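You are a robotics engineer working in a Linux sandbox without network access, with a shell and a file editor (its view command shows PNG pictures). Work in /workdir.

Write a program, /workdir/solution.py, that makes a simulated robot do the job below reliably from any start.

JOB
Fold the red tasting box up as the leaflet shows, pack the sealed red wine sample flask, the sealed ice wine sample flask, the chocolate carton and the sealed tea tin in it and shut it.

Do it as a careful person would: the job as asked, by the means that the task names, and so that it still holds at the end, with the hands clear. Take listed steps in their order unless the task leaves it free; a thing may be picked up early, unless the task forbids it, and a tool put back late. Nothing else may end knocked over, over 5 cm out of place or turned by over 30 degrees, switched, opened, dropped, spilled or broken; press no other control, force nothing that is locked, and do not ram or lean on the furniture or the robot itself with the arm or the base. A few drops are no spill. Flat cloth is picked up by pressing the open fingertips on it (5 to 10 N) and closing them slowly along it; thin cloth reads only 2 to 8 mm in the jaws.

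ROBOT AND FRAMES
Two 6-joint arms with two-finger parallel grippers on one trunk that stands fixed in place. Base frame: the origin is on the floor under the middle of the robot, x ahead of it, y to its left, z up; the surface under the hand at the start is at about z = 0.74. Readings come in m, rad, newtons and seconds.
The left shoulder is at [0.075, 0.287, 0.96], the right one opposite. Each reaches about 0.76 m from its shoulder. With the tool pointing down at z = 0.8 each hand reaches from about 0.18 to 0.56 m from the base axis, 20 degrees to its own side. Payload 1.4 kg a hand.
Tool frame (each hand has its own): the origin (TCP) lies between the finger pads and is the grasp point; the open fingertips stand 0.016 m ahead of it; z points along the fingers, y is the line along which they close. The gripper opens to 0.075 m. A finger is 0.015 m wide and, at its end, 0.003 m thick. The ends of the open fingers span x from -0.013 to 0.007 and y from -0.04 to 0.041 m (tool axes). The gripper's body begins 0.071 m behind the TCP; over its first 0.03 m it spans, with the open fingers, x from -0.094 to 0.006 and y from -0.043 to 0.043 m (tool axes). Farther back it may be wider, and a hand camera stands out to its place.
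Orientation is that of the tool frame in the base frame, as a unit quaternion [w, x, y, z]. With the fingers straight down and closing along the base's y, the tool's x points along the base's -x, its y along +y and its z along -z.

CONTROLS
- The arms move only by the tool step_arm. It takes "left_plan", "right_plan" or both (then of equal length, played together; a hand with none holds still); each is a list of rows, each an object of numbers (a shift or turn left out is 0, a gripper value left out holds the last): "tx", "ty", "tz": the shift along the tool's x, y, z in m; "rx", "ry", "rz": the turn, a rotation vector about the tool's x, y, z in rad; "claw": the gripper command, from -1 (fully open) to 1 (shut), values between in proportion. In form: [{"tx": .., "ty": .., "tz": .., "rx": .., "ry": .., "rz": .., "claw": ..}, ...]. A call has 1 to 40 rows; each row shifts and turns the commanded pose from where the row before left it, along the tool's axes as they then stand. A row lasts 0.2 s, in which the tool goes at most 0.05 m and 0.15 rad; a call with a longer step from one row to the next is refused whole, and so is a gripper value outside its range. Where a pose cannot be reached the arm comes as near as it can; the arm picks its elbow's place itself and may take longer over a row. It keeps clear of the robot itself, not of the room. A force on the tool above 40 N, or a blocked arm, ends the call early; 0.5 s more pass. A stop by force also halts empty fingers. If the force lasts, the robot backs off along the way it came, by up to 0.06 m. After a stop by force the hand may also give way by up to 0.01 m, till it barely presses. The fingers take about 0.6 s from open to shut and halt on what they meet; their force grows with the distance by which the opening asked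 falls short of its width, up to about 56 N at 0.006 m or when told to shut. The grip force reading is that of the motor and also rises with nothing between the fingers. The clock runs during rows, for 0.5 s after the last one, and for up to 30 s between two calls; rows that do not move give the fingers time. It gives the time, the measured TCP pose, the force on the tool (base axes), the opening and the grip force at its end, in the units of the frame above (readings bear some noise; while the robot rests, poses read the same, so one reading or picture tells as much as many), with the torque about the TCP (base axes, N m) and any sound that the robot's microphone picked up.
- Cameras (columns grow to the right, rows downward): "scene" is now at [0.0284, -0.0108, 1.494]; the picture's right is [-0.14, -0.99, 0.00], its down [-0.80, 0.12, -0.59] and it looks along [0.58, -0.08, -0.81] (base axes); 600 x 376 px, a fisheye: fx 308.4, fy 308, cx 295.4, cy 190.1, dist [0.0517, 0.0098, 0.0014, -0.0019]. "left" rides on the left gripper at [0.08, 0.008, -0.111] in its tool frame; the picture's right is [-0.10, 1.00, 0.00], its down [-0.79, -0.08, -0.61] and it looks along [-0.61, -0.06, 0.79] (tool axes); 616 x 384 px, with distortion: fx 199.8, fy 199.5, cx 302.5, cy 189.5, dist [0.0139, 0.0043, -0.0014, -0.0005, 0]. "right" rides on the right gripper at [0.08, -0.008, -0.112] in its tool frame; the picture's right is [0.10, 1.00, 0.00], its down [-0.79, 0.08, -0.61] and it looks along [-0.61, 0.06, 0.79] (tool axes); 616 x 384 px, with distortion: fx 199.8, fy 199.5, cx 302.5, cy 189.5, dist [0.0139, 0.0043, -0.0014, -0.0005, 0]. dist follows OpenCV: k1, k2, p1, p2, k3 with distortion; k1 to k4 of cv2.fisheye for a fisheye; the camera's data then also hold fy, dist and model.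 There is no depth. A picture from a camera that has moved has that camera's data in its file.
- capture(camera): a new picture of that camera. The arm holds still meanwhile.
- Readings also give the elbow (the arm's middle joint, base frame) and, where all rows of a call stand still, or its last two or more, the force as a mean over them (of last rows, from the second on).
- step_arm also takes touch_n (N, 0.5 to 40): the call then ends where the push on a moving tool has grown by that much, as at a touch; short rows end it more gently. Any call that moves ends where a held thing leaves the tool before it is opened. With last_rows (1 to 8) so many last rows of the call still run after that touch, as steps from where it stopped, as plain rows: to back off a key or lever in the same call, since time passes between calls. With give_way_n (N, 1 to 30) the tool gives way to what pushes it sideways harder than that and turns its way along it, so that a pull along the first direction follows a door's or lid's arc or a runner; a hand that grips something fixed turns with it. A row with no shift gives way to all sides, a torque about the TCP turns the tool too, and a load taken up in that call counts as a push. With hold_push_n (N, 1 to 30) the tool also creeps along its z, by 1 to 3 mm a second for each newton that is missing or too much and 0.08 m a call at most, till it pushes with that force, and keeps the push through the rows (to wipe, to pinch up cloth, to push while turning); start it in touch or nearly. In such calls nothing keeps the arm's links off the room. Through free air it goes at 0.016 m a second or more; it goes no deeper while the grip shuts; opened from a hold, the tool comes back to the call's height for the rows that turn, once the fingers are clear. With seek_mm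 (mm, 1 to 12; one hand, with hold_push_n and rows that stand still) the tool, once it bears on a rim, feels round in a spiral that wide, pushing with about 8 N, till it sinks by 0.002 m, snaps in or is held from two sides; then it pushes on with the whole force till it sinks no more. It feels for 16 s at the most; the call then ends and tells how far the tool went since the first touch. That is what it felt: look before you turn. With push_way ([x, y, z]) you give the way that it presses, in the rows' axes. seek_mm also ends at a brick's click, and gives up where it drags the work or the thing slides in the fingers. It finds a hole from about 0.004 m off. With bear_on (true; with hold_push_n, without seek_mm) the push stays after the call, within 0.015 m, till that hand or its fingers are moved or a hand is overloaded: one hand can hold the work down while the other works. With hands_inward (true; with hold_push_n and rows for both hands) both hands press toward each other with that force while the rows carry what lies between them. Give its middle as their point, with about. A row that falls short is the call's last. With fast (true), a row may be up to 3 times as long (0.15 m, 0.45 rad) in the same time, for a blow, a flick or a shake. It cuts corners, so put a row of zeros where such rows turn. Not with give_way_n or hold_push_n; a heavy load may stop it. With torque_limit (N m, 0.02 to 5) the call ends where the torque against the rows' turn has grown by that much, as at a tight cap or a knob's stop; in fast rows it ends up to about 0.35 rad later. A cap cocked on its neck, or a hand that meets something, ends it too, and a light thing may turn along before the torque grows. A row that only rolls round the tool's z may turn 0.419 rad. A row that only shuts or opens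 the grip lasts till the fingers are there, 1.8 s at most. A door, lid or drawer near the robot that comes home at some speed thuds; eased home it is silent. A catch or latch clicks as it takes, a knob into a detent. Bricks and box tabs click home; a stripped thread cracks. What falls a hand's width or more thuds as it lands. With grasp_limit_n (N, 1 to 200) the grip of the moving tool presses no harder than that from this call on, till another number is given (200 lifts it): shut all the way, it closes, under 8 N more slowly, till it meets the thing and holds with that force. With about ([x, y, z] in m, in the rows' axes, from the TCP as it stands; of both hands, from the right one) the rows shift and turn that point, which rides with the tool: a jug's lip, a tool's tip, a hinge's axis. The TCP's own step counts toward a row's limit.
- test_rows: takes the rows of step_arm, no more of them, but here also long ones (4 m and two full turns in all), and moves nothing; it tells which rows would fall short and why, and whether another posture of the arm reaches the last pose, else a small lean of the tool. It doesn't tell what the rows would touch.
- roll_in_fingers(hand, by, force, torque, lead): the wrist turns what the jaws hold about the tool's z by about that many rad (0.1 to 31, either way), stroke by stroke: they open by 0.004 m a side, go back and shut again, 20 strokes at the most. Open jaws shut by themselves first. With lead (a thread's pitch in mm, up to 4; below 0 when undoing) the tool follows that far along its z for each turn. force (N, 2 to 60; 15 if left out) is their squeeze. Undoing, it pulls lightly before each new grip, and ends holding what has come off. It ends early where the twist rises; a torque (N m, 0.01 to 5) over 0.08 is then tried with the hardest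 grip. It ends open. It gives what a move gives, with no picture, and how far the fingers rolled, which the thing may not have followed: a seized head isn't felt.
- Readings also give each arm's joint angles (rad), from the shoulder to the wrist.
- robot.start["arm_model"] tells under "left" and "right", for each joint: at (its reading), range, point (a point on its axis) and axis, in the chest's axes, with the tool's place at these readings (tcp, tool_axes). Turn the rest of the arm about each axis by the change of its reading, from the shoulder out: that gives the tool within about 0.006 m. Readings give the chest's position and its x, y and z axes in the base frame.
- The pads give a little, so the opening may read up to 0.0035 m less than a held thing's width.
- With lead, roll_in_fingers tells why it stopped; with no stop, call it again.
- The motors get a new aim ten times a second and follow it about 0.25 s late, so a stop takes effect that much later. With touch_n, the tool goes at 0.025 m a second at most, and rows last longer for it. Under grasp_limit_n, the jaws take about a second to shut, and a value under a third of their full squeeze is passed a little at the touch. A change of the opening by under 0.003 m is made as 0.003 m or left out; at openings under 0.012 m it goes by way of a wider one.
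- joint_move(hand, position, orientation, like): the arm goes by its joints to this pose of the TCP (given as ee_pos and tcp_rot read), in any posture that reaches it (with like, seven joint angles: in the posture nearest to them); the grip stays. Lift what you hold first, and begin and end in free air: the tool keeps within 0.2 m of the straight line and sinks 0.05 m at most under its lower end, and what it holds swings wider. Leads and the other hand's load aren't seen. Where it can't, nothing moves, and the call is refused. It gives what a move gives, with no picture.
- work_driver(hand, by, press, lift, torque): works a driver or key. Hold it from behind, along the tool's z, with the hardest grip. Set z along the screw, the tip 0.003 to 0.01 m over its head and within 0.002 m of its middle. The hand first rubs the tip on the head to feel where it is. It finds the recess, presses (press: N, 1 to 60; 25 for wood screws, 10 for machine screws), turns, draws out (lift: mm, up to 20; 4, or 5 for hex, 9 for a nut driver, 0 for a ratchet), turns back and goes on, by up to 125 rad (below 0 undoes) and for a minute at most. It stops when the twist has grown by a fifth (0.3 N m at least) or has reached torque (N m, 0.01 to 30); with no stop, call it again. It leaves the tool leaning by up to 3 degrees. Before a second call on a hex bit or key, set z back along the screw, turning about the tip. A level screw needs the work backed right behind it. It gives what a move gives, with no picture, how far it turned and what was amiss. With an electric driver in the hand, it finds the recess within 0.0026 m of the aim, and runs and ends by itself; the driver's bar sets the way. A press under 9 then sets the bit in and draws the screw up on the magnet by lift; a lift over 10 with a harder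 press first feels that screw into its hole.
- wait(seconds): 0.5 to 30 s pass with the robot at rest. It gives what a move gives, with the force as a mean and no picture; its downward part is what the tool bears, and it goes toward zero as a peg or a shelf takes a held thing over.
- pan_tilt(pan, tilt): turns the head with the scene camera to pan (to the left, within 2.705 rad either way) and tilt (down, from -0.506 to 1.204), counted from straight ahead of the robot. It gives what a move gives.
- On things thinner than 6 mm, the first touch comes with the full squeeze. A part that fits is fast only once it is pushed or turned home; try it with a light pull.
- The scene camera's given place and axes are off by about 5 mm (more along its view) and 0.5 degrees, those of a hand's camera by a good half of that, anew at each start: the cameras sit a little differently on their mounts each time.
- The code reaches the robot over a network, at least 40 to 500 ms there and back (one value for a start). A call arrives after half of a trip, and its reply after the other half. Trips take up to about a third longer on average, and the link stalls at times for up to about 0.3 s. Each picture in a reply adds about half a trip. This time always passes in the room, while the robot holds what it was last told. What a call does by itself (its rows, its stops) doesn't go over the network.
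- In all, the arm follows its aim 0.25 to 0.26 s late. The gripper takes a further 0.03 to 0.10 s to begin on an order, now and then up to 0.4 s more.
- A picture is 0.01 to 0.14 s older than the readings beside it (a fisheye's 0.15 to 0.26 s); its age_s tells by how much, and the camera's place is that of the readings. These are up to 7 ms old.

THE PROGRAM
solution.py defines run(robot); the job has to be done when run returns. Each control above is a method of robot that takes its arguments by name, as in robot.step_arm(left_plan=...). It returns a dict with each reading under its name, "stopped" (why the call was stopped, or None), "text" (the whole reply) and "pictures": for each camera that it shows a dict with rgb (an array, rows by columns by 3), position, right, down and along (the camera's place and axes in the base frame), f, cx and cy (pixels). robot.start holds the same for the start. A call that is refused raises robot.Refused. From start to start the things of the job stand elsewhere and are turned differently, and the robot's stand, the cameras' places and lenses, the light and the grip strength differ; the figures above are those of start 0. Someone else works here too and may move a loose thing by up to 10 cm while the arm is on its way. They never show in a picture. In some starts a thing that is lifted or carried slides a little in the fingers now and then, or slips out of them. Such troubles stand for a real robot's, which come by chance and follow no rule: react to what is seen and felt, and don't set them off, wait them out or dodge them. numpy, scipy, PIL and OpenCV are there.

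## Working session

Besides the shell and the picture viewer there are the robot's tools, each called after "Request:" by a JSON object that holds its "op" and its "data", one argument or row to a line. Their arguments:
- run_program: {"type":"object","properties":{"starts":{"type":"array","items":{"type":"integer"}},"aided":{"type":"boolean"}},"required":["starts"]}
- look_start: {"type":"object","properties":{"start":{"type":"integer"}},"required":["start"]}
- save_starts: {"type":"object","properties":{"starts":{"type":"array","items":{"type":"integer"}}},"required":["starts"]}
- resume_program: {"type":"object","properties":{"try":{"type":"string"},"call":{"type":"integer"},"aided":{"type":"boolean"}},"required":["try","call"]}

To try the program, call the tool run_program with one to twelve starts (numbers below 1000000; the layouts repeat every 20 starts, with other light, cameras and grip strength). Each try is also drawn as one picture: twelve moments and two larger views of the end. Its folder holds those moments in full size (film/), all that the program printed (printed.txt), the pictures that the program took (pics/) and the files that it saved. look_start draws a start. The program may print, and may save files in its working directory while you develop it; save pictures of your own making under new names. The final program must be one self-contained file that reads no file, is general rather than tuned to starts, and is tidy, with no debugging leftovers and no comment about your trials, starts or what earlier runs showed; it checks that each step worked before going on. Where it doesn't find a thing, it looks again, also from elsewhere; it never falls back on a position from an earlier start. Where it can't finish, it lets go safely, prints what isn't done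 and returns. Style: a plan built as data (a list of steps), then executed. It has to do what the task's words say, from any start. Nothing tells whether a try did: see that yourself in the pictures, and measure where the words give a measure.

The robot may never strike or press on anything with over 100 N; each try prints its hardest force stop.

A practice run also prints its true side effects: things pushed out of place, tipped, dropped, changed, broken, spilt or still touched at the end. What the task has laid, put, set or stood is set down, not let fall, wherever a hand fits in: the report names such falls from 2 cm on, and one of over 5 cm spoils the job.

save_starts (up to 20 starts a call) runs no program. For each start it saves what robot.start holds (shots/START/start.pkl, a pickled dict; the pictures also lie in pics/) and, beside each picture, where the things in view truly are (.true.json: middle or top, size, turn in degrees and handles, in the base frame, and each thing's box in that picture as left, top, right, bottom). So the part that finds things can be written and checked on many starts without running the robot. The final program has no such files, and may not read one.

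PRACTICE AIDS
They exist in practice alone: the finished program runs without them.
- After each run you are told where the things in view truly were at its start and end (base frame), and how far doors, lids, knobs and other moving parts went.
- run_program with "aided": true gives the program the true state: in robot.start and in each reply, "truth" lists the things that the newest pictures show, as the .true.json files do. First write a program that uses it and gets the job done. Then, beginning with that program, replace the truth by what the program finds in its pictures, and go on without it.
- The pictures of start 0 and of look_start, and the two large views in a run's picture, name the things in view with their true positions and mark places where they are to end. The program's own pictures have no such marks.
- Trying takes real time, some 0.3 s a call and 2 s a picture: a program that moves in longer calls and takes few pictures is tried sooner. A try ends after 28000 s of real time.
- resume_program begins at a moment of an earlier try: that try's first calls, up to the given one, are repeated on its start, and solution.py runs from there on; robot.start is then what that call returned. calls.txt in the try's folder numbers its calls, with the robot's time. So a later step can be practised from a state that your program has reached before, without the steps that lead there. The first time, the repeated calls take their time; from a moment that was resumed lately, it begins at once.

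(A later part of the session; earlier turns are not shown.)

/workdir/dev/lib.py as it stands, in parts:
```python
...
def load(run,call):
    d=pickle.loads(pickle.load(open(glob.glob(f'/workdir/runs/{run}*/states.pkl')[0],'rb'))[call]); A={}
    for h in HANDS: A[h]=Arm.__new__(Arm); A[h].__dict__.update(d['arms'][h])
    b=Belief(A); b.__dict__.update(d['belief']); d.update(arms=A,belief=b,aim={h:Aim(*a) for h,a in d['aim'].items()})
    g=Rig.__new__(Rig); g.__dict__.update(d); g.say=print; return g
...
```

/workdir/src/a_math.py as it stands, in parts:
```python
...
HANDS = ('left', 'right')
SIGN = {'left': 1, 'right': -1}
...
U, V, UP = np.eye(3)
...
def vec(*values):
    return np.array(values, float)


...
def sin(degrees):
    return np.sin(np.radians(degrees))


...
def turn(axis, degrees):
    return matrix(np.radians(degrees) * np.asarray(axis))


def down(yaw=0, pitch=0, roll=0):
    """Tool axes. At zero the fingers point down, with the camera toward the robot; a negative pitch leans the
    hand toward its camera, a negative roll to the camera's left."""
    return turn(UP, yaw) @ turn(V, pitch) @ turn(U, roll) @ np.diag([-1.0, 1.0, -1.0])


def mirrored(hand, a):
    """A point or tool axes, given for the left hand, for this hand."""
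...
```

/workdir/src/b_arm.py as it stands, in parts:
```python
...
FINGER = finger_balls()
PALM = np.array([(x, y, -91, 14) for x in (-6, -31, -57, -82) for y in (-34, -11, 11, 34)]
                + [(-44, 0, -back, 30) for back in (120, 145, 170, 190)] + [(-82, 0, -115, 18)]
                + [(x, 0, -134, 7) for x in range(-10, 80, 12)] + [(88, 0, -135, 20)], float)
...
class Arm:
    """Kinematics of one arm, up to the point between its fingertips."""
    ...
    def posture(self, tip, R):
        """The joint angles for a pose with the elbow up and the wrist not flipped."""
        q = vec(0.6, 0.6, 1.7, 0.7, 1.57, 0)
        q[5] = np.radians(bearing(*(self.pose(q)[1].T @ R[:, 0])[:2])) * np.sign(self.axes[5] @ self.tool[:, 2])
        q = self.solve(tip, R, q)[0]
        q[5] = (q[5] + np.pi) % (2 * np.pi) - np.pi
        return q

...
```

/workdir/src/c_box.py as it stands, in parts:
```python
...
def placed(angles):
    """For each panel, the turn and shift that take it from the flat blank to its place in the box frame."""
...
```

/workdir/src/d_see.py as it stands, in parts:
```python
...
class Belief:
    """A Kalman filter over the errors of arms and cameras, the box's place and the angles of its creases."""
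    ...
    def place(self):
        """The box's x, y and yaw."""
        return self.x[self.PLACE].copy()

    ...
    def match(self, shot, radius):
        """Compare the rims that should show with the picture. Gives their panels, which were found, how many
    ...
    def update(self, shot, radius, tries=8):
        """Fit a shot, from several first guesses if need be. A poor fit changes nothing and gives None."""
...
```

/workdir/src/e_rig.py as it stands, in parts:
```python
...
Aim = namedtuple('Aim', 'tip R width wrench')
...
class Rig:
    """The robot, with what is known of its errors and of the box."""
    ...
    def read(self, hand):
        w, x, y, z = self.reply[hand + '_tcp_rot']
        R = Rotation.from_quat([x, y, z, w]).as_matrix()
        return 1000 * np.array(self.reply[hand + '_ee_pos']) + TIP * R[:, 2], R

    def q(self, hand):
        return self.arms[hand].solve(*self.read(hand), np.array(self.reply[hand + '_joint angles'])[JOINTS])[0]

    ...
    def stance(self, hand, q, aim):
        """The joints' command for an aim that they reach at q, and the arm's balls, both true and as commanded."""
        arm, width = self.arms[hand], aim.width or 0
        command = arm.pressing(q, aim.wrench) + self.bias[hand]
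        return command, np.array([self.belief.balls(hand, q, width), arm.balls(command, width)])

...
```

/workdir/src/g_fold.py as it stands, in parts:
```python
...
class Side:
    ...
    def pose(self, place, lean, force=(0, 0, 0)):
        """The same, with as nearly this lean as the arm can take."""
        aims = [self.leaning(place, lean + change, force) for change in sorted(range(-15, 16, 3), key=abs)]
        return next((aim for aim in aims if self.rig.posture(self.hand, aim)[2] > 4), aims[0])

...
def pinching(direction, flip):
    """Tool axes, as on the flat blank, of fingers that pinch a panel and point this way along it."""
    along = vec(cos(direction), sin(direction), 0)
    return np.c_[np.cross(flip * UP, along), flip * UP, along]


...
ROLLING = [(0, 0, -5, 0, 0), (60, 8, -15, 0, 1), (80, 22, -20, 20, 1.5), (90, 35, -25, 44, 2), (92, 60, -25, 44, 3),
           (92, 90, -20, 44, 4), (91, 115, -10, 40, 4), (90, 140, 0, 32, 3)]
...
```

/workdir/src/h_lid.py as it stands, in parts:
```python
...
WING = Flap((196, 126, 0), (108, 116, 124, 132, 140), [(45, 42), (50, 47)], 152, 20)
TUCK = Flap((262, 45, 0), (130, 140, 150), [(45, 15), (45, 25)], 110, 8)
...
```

```bash
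cd /workdir && grep -v OFF runs/048_start14/out.txt | grep -E '^==|\] t=|MISHAP|^tip|tip_tray|both|roll' | cut -c1-230 | sed -n 14,60p
```

```text
#89 [prise] t=128 est RS=-2 B424,136,-25 | true  B435,141,741,-25,0
#94 [prise] t=137 est  B425,140,-24 | true RS=3 B436,145,741,-23,0
#99 [prise] t=145 est RS=24 B425,141,-24 | true RS=25 B437,145,741,-23,0
#106 [right side] t=162 est RS=82 B425,141,-24 | true RS=82 B437,146,741,-23,0
== #106 slide the box into place 
#114 [slid] t=176 est RS=82 B375,-2,0 | true RS=82 B388,3,741,0,0
== #114 find the samples again 
#116 [] t=180 est RS=82 B376,-2,0 | true RS=82 B388,3,741,0,0
== #116 fold the left side up 
#125 [prise] t=196 est LS=15 RS=82 B375,0,0 | true LS=15 RS=82 B389,3,741,0,0
#132 [left side] t=214 est LS=82 RS=82 B372,-4,0 | true LS=82 RS=82 B385,0,741,0,0
== #132 fold the left back ear in 
#143 [left back ear] t=241 est LBE=88 LS=83 RS=82 B371,-2,0 | true LBE=88 LS=82 RS=82 B384,1,741,0,0
== #143 fold the left front ear in 
#154 [left front ear] t=266 est LBE=88 LFE=45 LS=83 RS=82 B370,-2,-1 | true LBE=88 LFE=45 LS=83 RS=82 B383,2,741,0,0
== #154 fold the left front ear in 1
#165 [left front ear] t=295 est LBE=88 LFE=86 LS=83 RS=82 B369,-2,-1 | true LBE=88 LFE=85 LS=83 RS=82 B382,2,741,0,0
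== #165 fold the right back ear in 
#176 [right back ear] t=322 est LBE=88 LFE=86 LS=83 RBE=86 RS=82 B368,-3,0 | true LBE=88 LFE=85 LS=83 RBE=86 RS=82 B381,1,741,0,0
== #176 fold the right front ear in 
#188 [right front ear] t=348 est LBE=88 LFE=85 LS=83 RBE=86 RFE=44 RS=81 B367,-3,0 | true LBE=88 LFE=85 LS=83 RBE=86 RFE=44 RS=81 B380,1,741,0,0
== #188 fold the right front ear in 1
#199 [right front ear] t=377 est LBE=88 LFE=86 LS=83 RBE=86 RFE=87 RS=82 B366,-3,0 | true LBE=88 LFE=85 LS=83 RBE=86 RFE=87 RS=82 B379,1,741,0,0
== #199 fold the front wall up 
tip (72, 15, 86, 400) 6 14
#203 both l -25,113,31 e 0,3,-1 F 0,0,1 w24 r -26,-110,30 e -1,1,-1 F 0,0,1 w24 | LBE=88 LFE=85 LS=83 RBE=86 RFE=87 RS=82 B379,1,741,0,0
#205 both l 15,106,47 e -1,-2,-1 F 0,0,2 w1 r 15,-106,48 e -1,2,1 F 1,0,0 w1 | FW=72 LBE=88 LFE=87 LS=85 RBE=86 RFE=87 RS=85 B426,2,802,0,72
#207 both l -15,109,28 e -3,-1,-4 F 0,0,1 w20 r -15,-109,25 e -4,2,-6 F 0,0,0 w20 | FW=38 LBE=88 LFE=84 LS=83 RBE=86 RFE=85 RS=82 B391,2,741,0,0
#208 both l -16,114,65 e -4,0,-6 F 0,0,-1 w20 r -15,-116,64 e -4,0,-7 F 0,0,-1 w20 | FW=38 LBE=88 LFE=84 LS=83 RBE=86 RFE=85 RS=82 B391,2,741,0,0
#212 [front wall] t=401 est FW=38 LBE=88 LFE=85 LS=83 RBE=86 RFE=86 RS=82 B379,-1,0 | true FW=38 LBE=88 LFE=84 LS=83 RBE=86 RFE=85 RS=82 B391,2,741,0,0
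== #212 roll the inner wall over the ears 
#214 roll_front r 10,-96,27 e -2,9,-3 F -5,-4,8 w1 | FW=38 LFE=84 LS=83 RBE=86 RFE=87 RS=90 B392,10,741,-1,0
#215 roll_front l -163,8,43 e -1,1,0 F 0,1,0 w0 | FW=38 LFE=84 LS=83 RBE=86 RFE=87 RS=90 B392,10,741,-1,0
#215 MISHAP the hands would meet
#220 [inner wall] t=418 est FW=40 IW=-3 LBE=88 LFE=85 LS=83 RBE=86 RFE=87 RS=90 B383,9,-1 | true LBE=87 LFE=84 LS=83 RBE=85 RFE=87 RS=82 B395,14,741,-1,0
#224 [inner wall] t=424 est FW=37 IW=2 LBE=88 LFE=85 LS=83 RBE=86 RFE=87 RS=89 B383,10,-1 | true FW=38 LBE=87 LFE=84 LS=83 RBE=85 RFE=87 RS=82 B395,14,741,-1,0
== #224 roll the inner wall over the ears 1
#226 roll_front r 10,-96,28 e -2,9,-2 F -2,-3,6 w1 | FW=38 LFE=84 LS=82 RBE=85 RFE=88 RS=90 B397,21,741,-2,0
#227 roll_front l -161,9,41 e 1,0,-2 F 1,0,0 w0 | FW=38 LFE=84 LS=82 RBE=85 RFE=88 RS=90 B397,21,741,-2,0
#227 MISHAP the hands would meet
#232 [inner wall] t=444 est FW=39 LBE=88 LFE=85 LS=83 RBE=86 RFE=87 RS=91 B388,21,-3 | true FW=38 LBE=87 LFE=84 LS=82 RBE=85 RFE=87 RS=82 B401,26,741,-3,0
#236 [inner wall] t=450 est FW=37 IW=2 LBE=88 LFE=85 LS=83 RBE=86 RFE=87 RS=89 B388,22,-3 | true FW=38 LBE=87 LFE=84 LS=82 RBE=85 RFE=87 RS=82 B401,26,741,-3,0
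== #236 roll the inner wall over the ears 2
#238 roll_front r 10,-97,29 e -2,8,-1 F -2,-2,7 w1 | FW=38 LFE=84 LS=82 RBE=85 RFE=88 RS=90 B402,33,741,-4,0
#239 roll_front l -160,7,40 e 0,-2,-2 F 0,0,1 w0 | FW=38 LFE=84 LS=82 RBE=85 RFE=88 RS=90 B402,33,741,-4,0
#239 MISHAP the hands would meet
#244 [inner wall] t=471 est FW=38 LBE=88 LFE=85 LS=83 RBE=86 RFE=87 RS=91 B393,32,-4 | true FW=38 LBE=87 LFE=84 LS=82 RBE=85 RFE=87 RS=82 B405,38,741,-4,0
```

```bash
cd /workdir && cat src/d_see.py
```

```text
# ---------------------------------------------------------------- seeing the box

class View:
    """A picture with its camera's place and axes in the box frame."""

    def __init__(self, picture, eye, axes, box):
        self.picture, self.eye, self.axes, self.box = picture, eye, axes, box

    def project(self, points):
        lens, k = self.picture, self.picture['dist']
        x, y, z = np.moveaxis((points - self.eye) @ self.axes, -1, 0)
        if lens['model'] == 'fisheye':
            r = np.hypot(x, y) + 1e-9
            angle = np.arctan2(r, z)
            scale = angle * np.polyval([k[3], k[2], k[1], k[0], 1], angle ** 2) / r
            x, y = x * scale, y * scale
        else:
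            z = np.maximum(z, 0.3 * np.hypot(x, y) + 1e-6)
            a, b = x / z, y / z
            r2 = a * a + b * b
            scale = np.polyval([k[4], k[1], k[0], 1], r2)
            x = a * scale + 2 * k[2] * a * b + k[3] * (r2 + 2 * a * a)
            y = b * scale + k[2] * (r2 + 2 * b * b) + 2 * k[3] * a * b
        return np.stack([lens['f'] * x + lens['cx'], lens['fy'] * y + lens['cy']], -1)

    def shows(self, points, balls):
        """Which points are in the picture, and neither behind the robot's shelf nor behind these balls."""
        height, width = self.picture['rgb'].shape[:2]
        pixels = self.project(points)
        shown = (pixels > 4).all(-1) & (pixels < [width - 5, height - 5]).all(-1)
        rays = points - self.eye
        reach = np.linalg.norm(rays, axis=-1)
        origin, axes = self.box
        to_shelf = vec(SHELF_X + 10, 0, SHELF_Z) - origin - axes @ self.eye
        if to_shelf[0] > 0:
            shown &= rays @ (np.cross(to_shelf, V) @ axes) > 0
        for middle, radius in zip(balls[:, :3] - self.eye, 1.15 * balls[:, 3] + 2):
            along = rays @ middle / reach
            shown &= (middle @ middle - along ** 2 > radius ** 2) | (along < 0) | (middle @ middle < 45 ** 2)
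        return shown


def sample(image, pixels):
    flat = np.clip(pixels, -10, 2000).astype(np.float32)
    return cv2.remap(image, flat[..., 0], flat[..., 1], cv2.INTER_LINEAR, borderMode=cv2.BORDER_REPLICATE)


def redness(rgb):
    """Grows with the share of red card in a pixel; wood, cut edges and the robot give next to none."""
    return np.maximum(rgb[..., 0] - 1.3 * rgb[..., 1], 0)


def is_card(rgb):
    red, green, blue = np.moveaxis(rgb, -1, 0)
    return (green < 0.56 * red) & (green - blue < 0.3 * (red - blue)) & (red > 35)


def find_edges(rgb, pixels, normals, against_card, radius):
    """Look along the normals for the end of the red card, or for its cut edge where more card lies behind it.
    Gives where one was found and how far out."""
    steps = np.arange(-radius - 2.5, radius + 2.6, 0.5)
    colours = sample(rgb, pixels[:, None] + steps[:, None] * normals[:, None])
    red, card = redness(colours), is_card(colours)
    inner, outer = card[:, :-10], card[:, 10:]
    fall = red[:, 4:-6] - red[:, 6:-4]
    dip = np.minimum(red[:, 1:-9], red[:, 9:-1]) - red[:, 5:-5]
    strength = np.maximum(np.where(against_card[:, None], dip, fall), 0)
    score = strength * (inner & (outer == against_card[:, None])) / (red[:, :-10] + 20)
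    rows, best = np.arange(len(pixels)), score.argmax(1)
    near = np.clip(best[:, None] + np.arange(-3, 4), 0, score.shape[1] - 1)
    weights = strength[rows[:, None], near] + 1e-6
    return score[rows, best] > 0.12, (steps[5:-5][near] * weights).sum(1) / weights.sum(1)


class Belief:
    """A Kalman filter over the errors of arms and cameras, the box's place and the angles of its creases."""

    ERRORS = {'left': slice(0, 24), 'right': slice(24, 48), 'scene': slice(48, 54)}
    JITTER, PLACE, ANGLES = slice(54, 60), slice(60, 63), slice(63, None)

    def __init__(self, arms):
        self.arms = arms
        spread = np.r_[ARM_SPREAD, ARM_SPREAD, [6] * 3, [0.01] * 3, np.ones(9), [0.3] * len(CREASES)]
        self.x, self.P = np.zeros(len(spread)), np.diag(spread ** 2)

    def assume(self, part, value, spread):
        """Start anew on a part of the state."""
        index = np.atleast_1d(np.arange(len(self.x))[part])
        self.x[index] = value
        self.P[index, :] = self.P[:, index] = 0
        self.P[index, index] = np.square(spread)

    def expect(self, crease, angle, spread=5):
        self.assume(self.ANGLES.start + CREASES.index(crease), angle, spread)

    def loosen(self, shift):
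        """The box may have slid by about this much."""
        self.assume(self.PLACE, self.place, [shift, shift, shift / 2])

    @property
    def angles(self):
        return dict(zip(CREASES, self.x[self.ANGLES]))

    @property
    def place(self):
        """The box's x, y and yaw."""
        return self.x[self.PLACE].copy()

    @property
    def box(self):
        """Origin and axes of the box frame."""
        x, y, yaw = self.place
        return vec(x, y, TABLE), turn(UP, yaw)

    def error(self, hand, q):
        """The pose as read, and the shift and turn from there to the true one."""
        tip, R, effects = self.arms[hand].error_effects(q)
        twist = effects[:, :18] @ self.x[self.ERRORS[hand]][:18]
        return tip, R, twist[:3], matrix(twist[3:])

    def tool(self, hand, q):
        """The true tip and tool axes."""
        tip, R, shift, twist = self.error(hand, q)
        return tip + shift, twist @ R

    def balls(self, hand, q, width):
        tip, _, shift, twist = self.error(hand, q)
        balls = self.arms[hand].balls(q, width)
        balls[:, :3] = (balls[:, :3] - tip) @ twist.T + tip + shift
        return balls

    def joints(self, hand, tip, R, q):
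        """The joint readings near q at which the tool truly has this pose, and by how much they miss it."""
        for _ in range(2):
            shift, twist = self.error(hand, q)[2:]
            q, miss = self.arms[hand].solve(tip - shift, twist.T @ R, q)
        return q, miss

    def in_box(self, points):
        """Points or balls of the base frame, in the box frame."""
        origin, axes = self.box
        points = np.array(points, float)
        points[..., :3] = (points[..., :3] - origin) @ axes
        return points

    def view(self, shot):
        """The shot as a View, and how its camera shifts and turns in the box frame with the state."""
        picture, camera = shot.picture, shot.camera
        eye = 1000 * np.array(picture['position'])
        pivot, _, effects = self.arms[camera].error_effects(shot.q[camera]) if camera in HANDS else (eye, 0, np.eye(6))
        H = np.zeros((6, len(self.x)))
        H[:, self.ERRORS[camera]], H[:, self.JITTER] = effects, np.eye(6)
        twist = H @ self.x
        lever = matrix(twist[3:]) @ (eye - pivot)
        origin, axes = self.box
        eye = pivot + twist[:3] + lever - origin
        H[:3] += np.cross(H[3:].T, lever).T
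        H[:, self.PLACE] = -np.c_[np.eye(6)[:, :2], np.radians(np.r_[np.cross(UP, eye), UP])]
        camera_axes = np.array([picture[k] for k in ('right', 'down', 'along')]).T
        view = View(picture, eye @ axes, axes.T @ matrix(twist[3:]) @ camera_axes, self.box)
        return view, np.vstack([axes.T @ H[:3], axes.T @ H[3:]])

    def match(self, shot, radius):
        """Compare the rims that should show with the picture. Gives their panels, which were found, how many
        pixels off, and how they move in the picture with the state."""
        view, H = self.view(shot)
        places = placed(self.angles)
        turns, shifts = (np.array(column)[RIM_PANEL] for column in zip(*places.values()))
        points, out = np.einsum('nij,nj->ni', turns, RIM) + shifts, np.einsum('nij,nj->ni', turns, RIM_OUT)
        face, reach = turns[:, :, 2], np.linalg.norm(points - view.eye, axis=1)
        rays = (points - view.eye) / reach[:, None]
        facing = (rays * face).sum(1)
        across = np.cross(np.cross(face, out), rays) * np.sign(facing)[:, None]
        across /= np.linalg.norm(across, axis=1)[:, None] + 1e-9
        pixel = (reach / view.picture['f'])[:, None]
        behind = [np.isfinite(first_hit(places, view.eye, points + across * (1 + n * pixel))) for n in (2, 5)]
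        edge_shows = RIM_CUT & (-(rays * out).sum(1) * CARD > 0.4 * pixel[:, 0])
        use = (first_hit(places, view.eye, points) > 1 - 2 / reach) & (np.abs(facing) * 45 > 4 * pixel[:, 0])
        use &= (behind[0] == behind[1]) & (~behind[0] | (edge_shows & (points[:, 2] > 8)))
        use[use] = view.shows(points[use], self.in_box(shot.balls(self)))
        if not use.any():
            return RIM_PANEL[use], use[use], np.zeros(0), np.zeros((0, len(self.x)))
        points = (points - face * (np.sign(facing) * ~behind[0] * CARD / 2)[:, None])[use]
        pixels = view.project(points)
        slopes = np.stack([view.project(points + 0.1 * axis) - pixels for axis in np.eye(3)], -1) / 0.1
        normals = np.einsum('nij,nj->ni', slopes, np.cross(face, out)[use]) @ [[0, 1], [-1, 0]]
        normals *= (np.sign(np.einsum('ni,nij,nj->n', normals, slopes, across[use]))
                    / np.linalg.norm(normals, axis=1))[:, None]
        found, off = find_edges(shot.rgb, pixels, normals, behind[0][use], radius)
        gain = np.einsum('ni,nij->nj', normals, slopes)
        J = -np.c_[gain, np.cross(points - view.eye, gain)] @ H
        for k, name in enumerate(CREASES):
            R, shift = places[name]
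            swing = np.cross(R @ np.cross(PANELS[name].out, UP), points - R @ PANELS[name].hinge - shift)
            J[:, self.ANGLES.start + k] = np.radians((gain * swing).sum(1)) * MOVED_BY[RIM_PANEL[use], k]
        return RIM_PANEL[use], found, off, J

    def fit(self, shot, radius, guess):
        """Correct the state by a shot. Gives, for each panel, how many rim points should show and how many do."""
        self.assume(self.JITTER, 0, [0.5] * 3 + [0.003 if shot.camera in HANDS else 0.0005] * 3)
        before, prior, self.x = self.x, np.linalg.inv(self.P), guess
        while True:
            panels, found, off, J = self.match(shot, round(radius))
            step = np.zeros(len(before))
            for scale in (radius / 2, radius / 4, radius / 6, radius / 6):
                weighted = J.T * (found / (1 + ((off - J @ step) / scale) ** 2))
                information = prior + weighted @ J
                step = np.linalg.solve(information, weighted @ off + prior @ (before - self.x))
            self.x = self.x + step
            if radius <= 3:
                break
            radius *= 0.65
        P = np.linalg.inv(information)
        self.P = (P + P.T) / 2
        agree = found & (np.abs(off - J @ step) < 1.3)
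        return {name: (int((panels == k).sum()), int(agree[panels == k].sum())) for k, name in enumerate(PANELS)}

    def update(self, shot, radius, tries=8):
        """Fit a shot, from several first guesses if need be. A poor fit changes nothing and gives None."""
        x, P, best = self.x, self.P, (0, None)
        for guess in [x, *np.random.default_rng(0).multivariate_normal(x, P, tries - 1)]:
            self.x, self.P = x.copy(), P.copy()
            counts = self.fit(shot, radius, guess)
            expected, seen = np.sum(list(counts.values()), 0)
            if seen / (expected + 10) > best[0]:
                best = (seen / (expected + 10), counts, self.x, self.P)
            if best[0] > 0.85:
                break
        counts, self.x, self.P = best[1:] if best[0] > 0.55 else (None, x, P)
        return counts

    def cover(self, shot, postures):
        """For each posture (angles of some creases), how much more red than else the box would cover in a shot."""
        view = self.view(shot)[0]
        points = SPACE[view.shows(SPACE, self.in_box(shot.balls(self)))]
        red = np.where(is_card(sample(shot.rgb, view.project(points)[None]))[0], 1, -1)
        return np.array([red @ np.isfinite(first_hit(placed({**self.angles, **posture}), view.eye, points))
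                         for posture in postures])

    def revise(self, shots, postures):
        """Take on the posture that covers the red best, if it is far from the present one. Tells whether it was."""
        angles = self.angles
        change = np.array([max(abs(angles[crease] - a) for crease, a in posture.items()) for posture in postures])
        best = np.argmax(sum(self.cover(shot, postures) for shot in shots) - 0.1 * change)
        if change[best] > 12:
            for crease, angle in postures[best].items():
                self.expect(crease, angle, 7)
        return change[best] > 12

    def search(self, shot, span, turns):
        """Move the box to where it covers the most red and the least else, within span and over these turns."""
        view, cell = self.view(shot)[0], 4
        half = 420 // cell
        ticks = cell * np.arange(-half - span // cell, half + span // cell + 1)
        ground = np.stack(np.meshgrid(ticks, ticks, [0.0], indexing='ij'), -1)[:, :, 0]
        red = np.where(is_card(sample(shot.rgb, view.project(ground))), 1, -1)
        red = cv2.blur((red * view.shows(ground, self.in_box(shot.balls(self)))).astype(np.float32), (3, 3))
        axes, shifts = (np.array(column)[FACE_PANEL] for column in zip(*placed(self.angles).values()))
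        best = (-np.inf,)
        for yaw in turns:
            rays = (np.einsum('nij,nj->ni', axes, FACE) + shifts) @ turn(UP, yaw).T - view.eye
            cells = np.round((view.eye - rays * view.eye[2] / rays[:, 2:])[:, :2] / cell).astype(int) + half
            shape = np.zeros((2 * half + 1,) * 2, np.float32)
            shape[tuple(np.clip(cells, 0, 2 * half).T)] = 1
            shape = cv2.erode(cv2.dilate(shape, np.ones((7, 7))), np.ones((5, 5)))
            _, score, _, (column, row) = cv2.minMaxLoc(cv2.matchTemplate(red, shape, cv2.TM_CCORR))
            best = max(best, (score, row - span // cell, column - span // cell, yaw))
        self.x[self.PLACE] += self.box[1] @ vec(best[1] * cell, best[2] * cell, best[3])
        self.loosen(10)


class Shot:
    """A picture with the joint readings and grip widths of its moment."""

    def __init__(self, camera, picture, q, widths):
        self.camera, self.picture, self.q, self.widths = camera, picture, q, widths
        self.rgb = picture['rgb'].astype(np.float32)

    def balls(self, belief):
        return np.vstack([belief.balls(hand, self.q[hand], self.widths[hand]) for hand in HANDS])
```

```bash
cd /workdir && cat dev/lib.py dev/dryres.py dev/dry.py dev/dryall.sh
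```

```text
import glob,pickle,sys,json,time,copy
for _f in sorted(glob.glob('/workdir/src/*.py')): exec(compile(open(_f).read(),_f,'exec'))
np.set_printoptions(suppress=True,linewidth=200,precision=2)
def start(n): return pickle.load(open(f'/workdir/shots/{n}/start.pkl','rb'))
def truth(n):
    T={}
    for f in glob.glob(f'/workdir/shots/{n}/pics/*.true.json'):
        j=json.load(open(f))
        for t in (j if isinstance(j,list) else j.get('things',j)): T[t['name']]=t
    return T
def arms(st): return {h:Arm(st['arm_model'][h],np.array(st['chest position'])) for h in HANDS}
def mkshot(cam,pic,read): return Shot(cam,pic,{h:np.array(read[h+'_joint angles'])[JOINTS] for h in HANDS},{h:1000*read[h+'_gripper_width'] for h in HANDS})
def total(r): return tuple(np.sum(list(r.values()),0).tolist())
def draw(b,shot,z=2,text=''):
    im=cv2.resize(np.ascontiguousarray(shot.picture['rgb'][...,::-1]),None,fx=z,fy=z,interpolation=cv2.INTER_CUBIC); v=b.view(shot)[0]; pl=placed(b.angles)
    T,S=(np.array(c)[RIM_PANEL] for c in zip(*pl.values())); P=np.einsum('nij,nj->ni',T,RIM)+S
    ok=(first_hit(pl,v.eye,P)>1-2/np.linalg.norm(P-v.eye,axis=1))&v.shows(P,b.in_box(shot.balls(b)))
    for p in v.project(P[ok]): cv2.circle(im,tuple(int(round(a*16)) for a in (p+.5)*z-.5),10,(0,255,0),-1,cv2.LINE_AA,4)
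    if shot.camera!='scene': im=np.ascontiguousarray(im[::-1,::-1])
    cv2.putText(im,text,(4,16),0,0.5,(255,255,0),1); return im
def sheet(ims,cols,scale=1,name='/workdir/view/a.jpg'):
    H=max(i.shape[0] for i in ims); W=max(i.shape[1] for i in ims); ims=[np.pad(i,((0,H-i.shape[0]),(0,W-i.shape[1]),(0,0))) for i in ims]
    ims+=[ims[0]*0]*(-len(ims)%cols); S=np.vstack([np.hstack(ims[i:i+cols]) for i in range(0,len(ims),cols)])
    cv2.imwrite(name,cv2.resize(S,None,fx=scale,fy=scale,interpolation=cv2.INTER_AREA),[1,90])
NAMES={'red wine flask':'sealed red wine sample flask','ice wine flask':'sealed ice wine sample flask','chocolate carton':'chocolate carton','tea tin':'sealed tea tin'}
def ortho(b,sh,c,yaw,z,half=(70,45),res=0.5):
    v=b.view(sh)[0]; g=np.mgrid[half[0]:-half[0]:-res,half[1]:-half[1]:-res,0:1].transpose(1,2,3,0)[:,:,0]
    P=g@turn(UP,yaw).T+vec(c[0],c[1],TABLE+z); return np.ascontiguousarray(sample(sh.rgb,v.project(b.in_box(P)))[...,::-1].astype(np.uint8))
def itemdata():
    for d in sorted(glob.glob('/workdir/runs/023_*')):
        n=int(d[-3:]); L=pickle.load(open(d+'/log.pkl','rb')); k=max(i for i,l in enumerate(L) if 'x1' in l)
        b=Belief(arms(start(n%20))); b.x=L[k]['x1'].copy(); b.x[54:60]=0; b.P=L[k+1]['P']
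        hov={nm:Shot(*L[k+1+i]['shot']) for nm,i in zip(NAMES,(0,6,1,7)) if k+1+i<len(L)}
        b.table,b.leaflet=survey_table(b,Shot(*L[0]['shot']))
        yield n,b,Shot(*L[0]['shot']),hov,truth(n%20),L[k+1:]
def load(run,call):
    d=pickle.loads(pickle.load(open(glob.glob(f'/workdir/runs/{run}*/states.pkl')[0],'rb'))[call]); A={}
    for h in HANDS: A[h]=Arm.__new__(Arm); A[h].__dict__.update(d['arms'][h])
    b=Belief(A); b.__dict__.update(d['belief']); d.update(arms=A,belief=b,aim={h:Aim(*a) for h,a in d['aim'].items()})
    g=Rig.__new__(Rig); g.__dict__.update(d); g.say=print; return g
def logs(run): return pickle.load(open(glob.glob(f'/workdir/runs/{run}*/log.pkl')[0],'rb'))
# dry run from the state built into solution.py; prints least arm-arm clearance per go
import sys; sys.argv=['x','5']; src=open('/workdir/dev/dry.py').read(); exec(src[:src.index('Dev.learn=')]); Dev.learn=lambda s,*a,**k:True
_c=clearance; M=[]
def clearance(a,b): M.append(_c(a,b)); return M[-1]
_r=Rig.route
def route(s,*a):
    M.clear()
    try: return _r(s,*a)
    finally: print(s.calls+1,'gap',round(min(M)),end='; ')
Rig.route=route; TRIES=1
run(Fake(5)); print(); print(''.join(l for l in open('out.txt') if 'MISHAP' in l or 'File' in l))
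# kinematic dry run of solution.py: dry.py [start]
import os,sys; D='/tmp/dry/'+(sys.argv+['x'])[1]; os.makedirs(D,exist_ok=True); os.chdir(D)
_n,__name__=__name__,'<run_path>'; exec(compile(open('/workdir/solution.py').read(),'solution.py','exec')); __name__=_n
DRY=True
class Fake:
    class Refused(Exception): pass
    def __init__(s,n):
        s.lim=dict(left=200,right=200)
        s.start=pickle.load(open(f'/workdir/shots/{n}/start.pkl','rb')); s.r={k:v for k,v in s.start.items() if k not in('arm_model',)}
        g=Dev(s); s.a=g.arms; s.c=dict(g.command); s.r.update(g.reply); s.r.update(stopped=None,text='')
    def step_arm(s,**k):
        for h in HANDS:
            if h+'_plan' not in k: continue
            p,R=s.c[h]; p=p-TIP*R[:,2]; q=np.array(s.r[h+'_joint angles'])[JOINTS]; n=len(k[h+'_plan'])
            for w in k[h+'_plan']:
                t=np.array([w['tx'],w['ty'],w['tz']]); r=[w['rx'],w['ry'],w['rz']]; assert norm(t)<=0.05 and norm(r)<=0.15,(t,r)
                p=p+R@t*1000; R=R@matrix(r); q=s.a[h].solve(p+TIP*R[:,2],R,q)[0]
            s.c[h]=(p+TIP*R[:,2],R); s.r.update({h+'_ee_pos':p/1000,h+'_tcp_rot':np.roll(Rotation.from_matrix(R).as_quat(),1),h+'_joint angles':np.insert(q,2,0),h+'_gripper_width':(1-w['claw'])*0.0375})
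            s.lim[h]=k.get('grasp_limit_n',s.lim[h])
            if s.lim[h]==10: s.r[h+'_gripper_width']=max(0.045,s.r[h+'_gripper_width'])
        s.r['time']+=0.2*n+0.7; return dict(s.r)
    def wait(s,seconds): s.r['time']+=seconds; return dict(s.r)
    def pan_tilt(s,**k): return dict(s.r)
    joint_move=pan_tilt
    def capture(s,camera): return dict(pictures=s.start['pictures'])
_go=Dev.go
def go(s,paths,*a,**k):
    _go(s,paths,*a,**k)
    for h in paths:
        q=s.belief.joints(h,*s.aim[h][:2],s.q(h))[0]; p,R=s.arms[h].pose(q)[:2]
        s.robot.r.update({h+'_ee_pos':(p-TIP*R[:,2])/1000,h+'_tcp_rot':np.roll(Rotation.from_matrix(R).as_quat(),1),h+'_joint angles':np.insert(q,2,0)})
    s.reply=dict(s.robot.r)
Dev.go=go
import json,glob
NM={'red wine flask':'sealed red wine sample flask','ice wine flask':'sealed ice wine sample flask','chocolate carton':'chocolate carton','tea tin':'sealed tea tin'}
WORLD={}
def fake_cal(g):
    T={}
    for f in glob.glob(f'/workdir/shots/{n}/pics/*.true.json'): T.update({t['name']:t for t in json.load(open(f))['things']})
    b=g.belief; t=T['red tasting box']; b.x[60:63]=1000*t['centre'][0],1000*t['centre'][1],(t['yaw']+270)%360-180
    try: b.table,b.leaflet=pickle.load(open('/workdir/dev/tables.pkl','rb'))[int(n)%20]
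    except Exception: b.table,b.leaflet=bounds(vec(700,-300,0)+square(600,600).reshape(-1,3)),bounds(vec(1000,0,0)+square(250,250).reshape(-1,3))
    for k,v in NM.items():
        y=T[v]['yaw']+90; WORLD[k]=vec(*(1000*np.array(T[v]['centre'])-11.5*ITEMS[k].flask*turn(UP,y)@U)[:2],y)
    park(g)
PLAN[0]=PLAN[0]._replace(act=fake_cal)
def sight(g,name,shot,near,span,lift=0,yaws=0):
    if lift or span==24: WORLD[name]=vec(*near[:2],bearing(*np.cross(g.aim[ITEMS[name].hand].R[:,1],UP)[:2]))
    g.spots[name]=WORLD.setdefault(name,g.spots.get(name)); return True
Dev.learn=lambda s,*a,**k:True
_pt=press_tabs
def press_tabs(g,h): _pt(g,h); g.clicks=2
PLAN[:]=[p._replace(act=press_tabs) if p.act is _pt else p for p in PLAN]
if __name__=='__main__':
  for n in sys.argv[1:] or [11]:
    f=Fake(n); t0=f.r['time']; run(f)
    print(n,' ; '.join(l.strip() for l in open('out.txt') if any(k in l for k in ('MISHAP','File','course')))[-420:],'sim s',round(f.r['time']-t0))
export OMP_NUM_THREADS=1 OPENBLAS_NUM_THREADS=1
(echo ${@:-$(seq 0 19)}) | tr ' ' '\n' | xargs -P2 -n1 python3 /workdir/dev/dry.py | sed -E 's/File "solution.py", line [0-9]+, in (run|main|carry_out)( \/ )?//g' | sort -n | cut -c1-330
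```

```bash
cd /workdir && cat > dev/t11.py <<'EOF'
exec(open('/workdir/dev/lib.py').read())
import re as _re
for d in sorted(glob.glob('runs/048_*')):
    L=[l for l in open(d+'/out.txt') if 'roll_front' in l]
    c=int(_re.match(r'#(\d+)',L[0])[1])+1
    g=load(d[5:]+'/',c) if 0 else load(d[5:],c) if d[-2:]!='t1' else None
    if g is None: continue
    rig=g; hand='left'; other='right'; s=1
    out=[]
    for v,rp in ((15,-15),(30,-15),(15,-25)):
        R0 = mirrored(hand, down(-90, rp)); ahead = np.sign(R0[0, 1]) * V
        def at(wall, roll, lean, width, push=0, off=2):
            R, shift = placed({'front wall': wall, 'wall top': roll / 2, 'inner wall': roll / 2})['inner wall']
            edge = R @ vec(-171.5, v, -off) + shift
            aims = [rig.pose(edge + 15 * turn(V, max(wall + roll, 104 + angle)) @ U, turn(V, angle) @ R0, width, ahead * width / 2, push * R[:, 2]) for angle in range(lean, lean + 31, 3)]
            return next((aim for aim in aims if rig.posture(hand, aim)[2] > 4), aims[0])
        def astride(z, width, lean=0, push=0):
            return rig.pose((-66, v, z), turn(V, lean) @ R0, width, -ahead * max(width, 6) / 2, -push * UP)
        A=[at(*st) for st in ROLLING[1:]]+[astride(4,26,0,10)]
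        B=rig.stance(other,rig.q(other),rig.aim[other])[1]
        res=[]
        for a in A:
            b=rig.posture(hand,a)[1]
            D=[(cdist(x[:,:3],y[:,:3])-x[:,3:]-y[:,3]) for x,y in zip(b,B)]
            k=int(np.argmin([x.min() for x in D])); i,j=np.unravel_index(D[k].argmin(),D[k].shape)
            res.append((round(D[k].min()),k,int(i)-2*len(FINGER),int(j)-2*len(FINGER)))
        out.append(' '.join(str(r[0]) for r in res)+' '+str(min(res)))
    print(d[5:],L[0][:50].strip(),rig.belief.place.round(),*out,sep=' | ')
print(len(PALM))
EOF
python3 dev/t11.py
```

```text
048_start0 | #195 roll_front r 9,-102,28 e -3,3,-2 F -2,-3,7 w1 | [352. -69.   3.] | 33 19 17 18 21 21 19 16 (16, 1, 31, 25) | 44 33 31 32 35 36 33 30 (30, 0, 15, 3) | 47 37 33 35 40 42 34 34 (33, 1, -37, 29)
048_start14 | #214 roll_front r 10,-96,27 e -2,9,-3 F -5,-4,8 w1 | [379.   4.  -1.] | 30 18 11 5 5 5 4 19 (4, 1, 20, 29) | 37 27 23 19 19 20 19 33 (19, 1, -37, 29) | 44 36 30 23 24 25 23 36 (23, 1, -37, 29)
048_start2 | #153 roll_front r 13,-96,29 e 1,9,-1 F 3,-1,6 w1 | | [380. -31.  -2.] | 44 28 26 27 28 29 27 24 (24, 0, 15, 3) | 56 42 41 42 43 41 35 33 (33, 0, 15, 3) | 58 46 43 43 47 44 37 36 (36, 0, 15, 3)
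048_start3 | #180 roll_front r 11,-96,28 e -1,9,-2 F 1,-3,6 w1 | [379. -85.  -0.] | 40 27 25 27 29 28 24 20 (20, 1, 31, 25) | 52 41 40 41 43 43 37 35 (35, 0, 15, 3) | 55 45 43 44 49 46 38 38 (38, 0, -37, 3)
048_start4 | #156 roll_front r 12,-98,28 e 0,7,-2 F -4,-4,6 w1 | [380.   3.  -0.] | 42 32 27 24 25 25 20 25 (20, 1, 31, 34) | 52 44 40 38 40 40 30 34 (30, 1, 31, 34) | 59 48 44 42 44 45 38 37 (37, 0, 15, 3)
048_start6 | #194 roll_front r 13,-97,30 e 1,8,0 F 0,-3,6 w1 | | [378.  -5.   1.] | 37 23 22 23 29 30 28 26 (22, 1, -37, 29) | 49 37 36 38 44 43 37 35 (35, 0, 15, 3) | 52 39 37 42 48 46 38 38 (37, 1, -37, 29)
048_start7 | #179 roll_front r 13,-99,28 e 1,6,-1 F -1,-3,6 w1 | [379.   2.  -0.] | 44 27 24 25 27 30 25 26 (24, 1, -37, 29) | 55 41 38 40 42 43 37 35 (35, 0, 15, 3) | 58 45 42 41 48 46 38 38 (38, 0, -37, 3)
30
```

```bash
cd /workdir && grep -v OFF runs/048_start4/out.txt | sed -E 's/ (LBE|LFE|RBE|RFE)=[0-9]+//g' | awk '/fold the back wall up/{p=1} /pack the red/{p=0} /bring the tray/{p=1} p' | cut -c1-200 | head -70
```

```text
== #177 fold the back wall up 
tip (85, -52, 96, 240) 6 -32
#181 both l 24,105,31 e -1,-1,-1 F -1,0,2 w24 r 23,-104,29 e -2,1,-3 F 0,0,1 w24 | FW=90 LS=89 RS=90 WT=93 B381,4,741,1,0
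#183 both l -107,104,46 e 2,1,3 F 3,1,4 w3 r -106,-105,46 e 2,-2,3 F -1,-3,4 w2 | BW=84 FW=90 LS=92 RS=92 WT=93 B248,3,805,1,84
#185 both l -8,107,28 e -1,1,-4 F 0,-1,-1 w20 r -8,-106,29 e -1,0,-3 F 0,0,0 w20 | BW=36 FW=90 LS=92 RS=92 WT=93 B353,4,741,1,0
#186 both l -9,108,67 e -2,2,-5 F 0,0,-3 w20 r -8,-107,68 e -1,-2,-4 F 1,2,-2 w20 | BW=36 FW=90 LS=92 RS=92 WT=93 B353,4,741,1,0
#190 [back wall] t=402 est BW=35 FW=90 IW=93 LS=90 RS=91 WT=91 B348,6,1 | true BW=36 FW=90 IW=86 LS=92 RS=92 WT=93 B353,4,741,1,0
```

```bash
cd /workdir && grep -v OFF runs/048_start4/out.txt | sed -E 's/ (LBE|LFE|RBE|RFE|FW|IW|WT)=[0-9]+//g' | awk '/fold the left wing/{p=1} p' | cut -c1-200 | head -70
```

```text
== #259 fold the left wing in 
left wing 116 (45, 42) 144.0 30
#261 fold_lid_flap r -25,-95,51 e 0,1,0 F 0,0,8 w0 | BW=35 RS=92 B351,3,741,0,0
#263 fold_lid_flap l 174,124,71 e -1,2,-1 F 2,0,0 w36 | BW=35 RS=92 B351,3,741,0,0
#264 fold_lid_flap l 86,84,120 e -5,2,3 F -3,4,0 w1 | BW=53 L=32 LW=143 RS=91 B352,3,741,-1,0
#266 fold_lid_flap l 80,104,117 e -2,1,-1 F 0,-1,1 w1 | L=41 LS=92 LW=90 RS=91 B352,3,741,-1,0
#267 fold_lid_flap l 98,104,151 e 0,1,-1 F 3,-1,0 w24 | BW=40 L=18 LW=86 RS=91 B352,3,741,-1,0
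#271 [lid,left wing] t=560 est BW=39 L=19 LS=90 LW=85 RS=91 B346,6,-1 | true LS=92 LW=86 RS=90 B352,3,741,-1,0
== #271 fold the left wing in 1
left wing 132 (45, 42) 152.0 85
#273 fold_lid_flap r -24,-94,51 e 1,2,0 F 0,-2,8 w0 | L=18 LW=86 RS=90 B352,3,741,-1,0
#276 fold_lid_flap l 127,103,116 e 0,-1,3 F -4,2,0 w36 | L=18 LW=86 RS=90 B352,3,741,-1,0
#277 fold_lid_flap l 92,81,121 e -3,0,4 F -4,4,0 w1 | L=37 LW=152 RS=90 T=-10 B352,3,741,-1,0
#279 fold_lid_flap l 82,101,118 e 0,1,1 F 0,0,2 w1 | L=42 LW=96 RS=90 B352,2,741,-1,0
#280 fold_lid_flap l 109,98,154 e -1,1,-4 F 2,1,-1 w24 | L=20 LW=91 RS=90 B352,2,741,-1,0
#284 REVISED BW 39->30 L 20->36
#284 [lid,left wing] t=612 est BW=39 L=20 LS=90 LW=89 RS=91 B346,5,-1 | true LS=91 LW=91 RS=89 B352,2,741,-1,0
== #284 fold the right wing in 
right wing 132 (45, 42) 152.0 10
#286 fold_lid_flap l -25,95,52 e 0,-1,1 F 0,1,11 w0 | BW=40 LS=92 LW=91 B352,2,741,-1,0
#289 fold_lid_flap r 143,-127,98 e -4,-2,-2 F 5,-1,0 w36 | L=20 LS=92 LW=91 B352,2,741,-1,0
#290 fold_lid_flap r 87,-81,118 e -8,0,1 F -3,-3,-1 w1 | L=33 LS=92 LW=91 RW=151 T=-11 B352,2,741,-1,0
#292 fold_lid_flap r 80,-101,115 e -2,-1,-3 F 0,1,1 w1 | L=40 LS=92 LW=91 RS=89 RW=95 B352,2,741,-1,0
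#293 fold_lid_flap r 106,-103,153 e -4,-5,-5 F 0,0,0 w24 | L=18 LS=92 LW=91 RW=91 B352,2,741,-1,0
#297 [lid,right wing] t=667 est BW=39 L=19 LS=90 LW=89 RS=91 RW=89 B346,5,-1 | true LS=91 LW=91 RS=89 RW=91 B352,2,741,-1,0
== #297 fold the tuck in 
tuck 150 (45, 15) 110.0 30
#299 fold_lid_flap l -24,95,52 e 1,-1,1 F 1,0,8 w0 | BW=38 L=18 LS=91 LW=91 RW=91 B352,2,741,-1,0
#300 fold_lid_flap r 173,-67,182 e 0,0,1 F -4,-2,-1 w36 | BW=38 L=18 LS=91 LW=91 RW=91 B352,2,741,-1,0
#300 MISHAP the right hand cannot reach [182. -52. 160.]
#301 let_go l -38,89,84 e -2,-2,-1 F 1,0,-1 w14 r 167,-71,174 e -7,-4,-8 F 5,2,1 w51 | BW=37 L=18 LS=91 LW=91 RW=91 B352,2,741,-1,0
#303 pinned l -36,91,83 e -1,-1,-2 F 0,0,0 w14 r 170,-70,184 e -3,-3,2 F -6,-2,-2 w51 | BW=37 L=18 LS=91 LW=91 RW=91 B352,2,741,-1,0
#305 [lid,tuck] t=690 est BW=39 L=16 LS=90 LW=89 RS=91 RW=89 B347,4,-1 | true LS=91 LW=91 RS=89 RW=91 B352,2,741,-1,0
#309 [lid,tuck] t=696 est BW=36 L=20 LS=90 LW=89 RS=91 RW=89 B346,5,-1 | true LS=91 LW=91 RS=89 RW=91 B352,2,741,-1,0
== #309 fold the tuck in 1
tuck 150 (45, 15) 110.0 33
#311 fold_lid_flap l -25,94,52 e 0,-2,1 F -3,0,10 w0 | BW=33 L=17 LS=92 LW=91 RW=91 B352,2,741,-1,0
#313 fold_lid_flap r 198,-57,171 e 24,9,-3 F -15,-5,-6 w36 | BW=33 L=17 LS=92 LW=91 RW=91 B352,2,741,-1,0
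#313 MISHAP the right hand cannot reach [181. -59. 163.]
#314 let_go l -43,92,84 e -1,-1,-1 F 2,0,-2 w14 r 191,-60,154 e -7,-3,-17 F 6,2,2 w50 | BW=33 L=17 LS=91 LW=91 RW=91 B352,3,741,-1,0
#316 pinned l -43,92,83 e -1,-1,-2 F 1,0,0 w14 r 193,-59,152 e -5,-2,-18 F 8,2,1 w50 | BW=33 L=17 LS=91 LW=91 RW=91 B352,3,741,-1,0
#318 [lid,tuck] t=719 est BW=38 L=15 LS=90 LW=89 RS=91 RW=89 T=-3 B347,4,-1 | true LS=91 LW=91 RS=89 RW=91 B352,3,741,-1,0
#322 [lid,tuck] t=725 est BW=32 L=19 LS=90 LW=89 RS=91 RW=89 B346,5,-1 | true LS=91 LW=91 RS=89 RW=91 B352,3,741,-1,0
== #322 fold the tuck in 2
tuck 140 (45, 15) 108.0 38
#324 fold_lid_flap l -23,94,52 e 2,-2,1 F 1,3,12 w0 | BW=32 L=17 LS=92 LW=91 RW=91 B352,3,741,-1,0
#327 fold_lid_flap r 203,-48,127 e 0,-3,-5 F -6,-2,-1 w36 | BW=25 L=15 LS=92 LW=91 RW=91 B352,3,741,-1,0
#328 fold_lid_flap r 141,-46,144 e 2,-1,-3 F 0,0,2 w0 | BW=28 L=15 LS=92 RW=91 B352,3,741,-1,0
#330 fold_lid_flap r 148,-46,160 e 0,-1,-1 F -2,-2,0 w0 | BW=28 L=15 LS=92 RW=91 B352,3,741,-1,0
#331 fold_lid_flap r 25,-45,155 e 2,0,-3 F 0,-1,2 w0 | BW=28 LS=92 LW=91 RS=89 RW=91 B352,3,741,-1,0
#333 fold_lid_flap r 63,-73,184 e 2,1,-4 F 3,1,-1 w24 | BW=28 LS=92 LW=91 RS=89 RW=91 B352,3,741,-1,0
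#337 REVISED BW 39->36 L 20->-6
#337 REVISED T 65->36
#337 [lid,tuck] t=773 est BW=33 L=5 LS=90 LW=89 RS=91 RW=89 T=16 B346,6,-1 | true LS=90 LW=91 RS=89 RW=91 B352,4,741,-1,0
== #337 fold the tuck in 3
tuck 150 (45, 15) 110.0 56
#339 fold_lid_flap l -22,95,52 e 3,-1,1 F 1,2,9 w0 | BW=28 L=15 LS=90 RW=91 B352,4,741,-1,0
#341 fold_lid_flap r 211,-48,107 e -2,-3,-6 F 3,2,0 w36 | BW=21 L=13 LS=90 RW=91 B352,4,741,-1,0
#342 fold_lid_flap r 140,-46,143 e 2,-1,-3 F 0,0,3 w0 | L=14 LS=90 RW=91 B352,4,741,-1,0
#344 fold_lid_flap r 148,-46,160 e 0,-1,-1 F -3,-2,0 w0 | BW=27 L=14 LS=90 RW=91 B352,4,741,-1,0
#345 fold_lid_flap r 24,-45,154 e 1,0,-3 F 0,0,2 w0 | BW=27 LS=90 RS=89 RW=91 B352,4,741,-1,0
#347 fold_lid_flap r 58,-68,186 e 2,0,-3 F 1,1,-3 w24 | BW=27 LS=90 LW=91 RW=91 B352,4,741,-1,0
#351 REVISED BW 39->36 L 20->-6
#351 REVISED T 66->40
#351 [lid,tuck] t=819 est BW=29 L=8 LS=90 LW=89 RS=91 RW=89 T=16 B345,7,-1 | true LS=90 LW=91 RS=89 RW=91 B351,5,741,-1,0
#351 File "solution.py", line 1850, in run / File "solution.py", line 1857, in main / File "solution.py", line 1765, in carry_out <run_path>.Failed: 4 tries did not do it
```

```bash
cd /workdir && cat > dev/t11.py <<'EOF'
exec(open('/workdir/dev/lib.py').read())
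import re as _re
def ld(d,c):
    global glob
    return load(d[5:]+'/../'+d[5:]+'/.',c)
for d in sorted(glob.glob('runs/048_*')):
    S=pickle.load(open(d+'/states.pkl','rb'))
    dd=pickle.loads(S[max(S)]); A={}
    for h in HANDS: A[h]=Arm.__new__(Arm); A[h].__dict__.update(dd['arms'][h])
    b=Belief(A); b.__dict__.update(dd['belief']); dd.update(arms=A,belief=b,aim={h:Aim(*a) for h,a in dd['aim'].items()})
    rig=Rig.__new__(Rig); rig.__dict__.update(dd)
    out=[]
    for x in (345,325,305):
      b.x[60:63]=x,0,0; o=''
      for hand,name,flap in (('left','left wing',WING),('right','right wing',WING),('left','tuck',TUCK),('right','tuck',TUCK)):
        s=SIGN[hand]; start=0; now=(35,0) if name=='left wing' else (39,19)
        def grip(way, back, lid, angle, width=0, away=0, sink=0):
            places = placed({'back wall': back, 'lid': lid, name: angle}); R, shift = places[name]
            return rig.pose(R @ mirrored(hand, flap.spot) + shift - sink * sin(angle - start) * places['lid'][0][:, 2], R @ pinching(-s * way, -s), width, away * UP)
        def reaches(*stage): return rig.posture(hand, grip(*stage))[2] > 0
        def span(choice):
            way, bent = choice
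            least = next((a for a in start + np.arange(0, 41, 5) if reaches(way, *now, a, 36, 35, 35) and reaches(way, *now, a)), None)
            most = next((a for a in range(flap.angle, 80, -2) if reaches(way, *bent, a)), 0)
            return (0, 0) if least is None else (most, -least)
        way, bent = max(((way, bent) for way in flap.ways for bent in flap.lids), key=span)
        m,l=span((way,bent)); o+=f' {way}:{-l}-{m}'
      out.append(o)
    print(d[14:],*out,sep=' |')
EOF
python3 dev/t11.py
```

```text
0 | 116:35-142 132:20-152 130:25-110 150:35-110 | 116:30-142 132:15-152 140:25-110 150:30-110 | 124:35-146 140:15-152 150:30-110 150:25-108
1 | 116:30-142 132:25-150 150:35-110 130:30-110 | 124:40-144 140:35-152 150:30-108 130:25-110 | 124:30-142 140:30-152 150:25-108 130:20-110
14 | 116:30-144 132:20-152 150:35-110 150:35-110 | 124:40-148 132:15-152 150:30-108 150:30-110 | 124:30-146 140:15-152 150:25-108 150:25-108
2 | 116:35-144 140:30-152 130:25-110 130:25-110 | 116:30-142 140:25-152 150:30-110 150:30-110 | 124:35-146 132:15-152 150:30-110 150:30-110
3 | 116:30-142 140:30-152 130:25-110 130:25-110 | 116:25-140 132:15-152 150:30-110 150:30-110 | 124:35-142 132:10-152 150:30-110 150:30-110
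4 | 116:30-142 132:15-152 150:35-110 150:35-110 | 124:40-146 132:10-152 150:30-108 150:30-108 | 124:30-144 132:10-152 150:25-108 150:25-106
6 | 116:35-142 132:20-152 130:25-110 140:30-110 | 116:30-142 132:15-152 140:25-110 150:30-110 | 124:40-146 140:15-152 150:30-110 150:25-108
7 | 116:30-142 140:30-152 140:30-110 130:25-110 | 124:40-146 140:25-152 150:30-110 140:25-110 | 124:35-144 132:10-152 150:25-108 150:30-110
```

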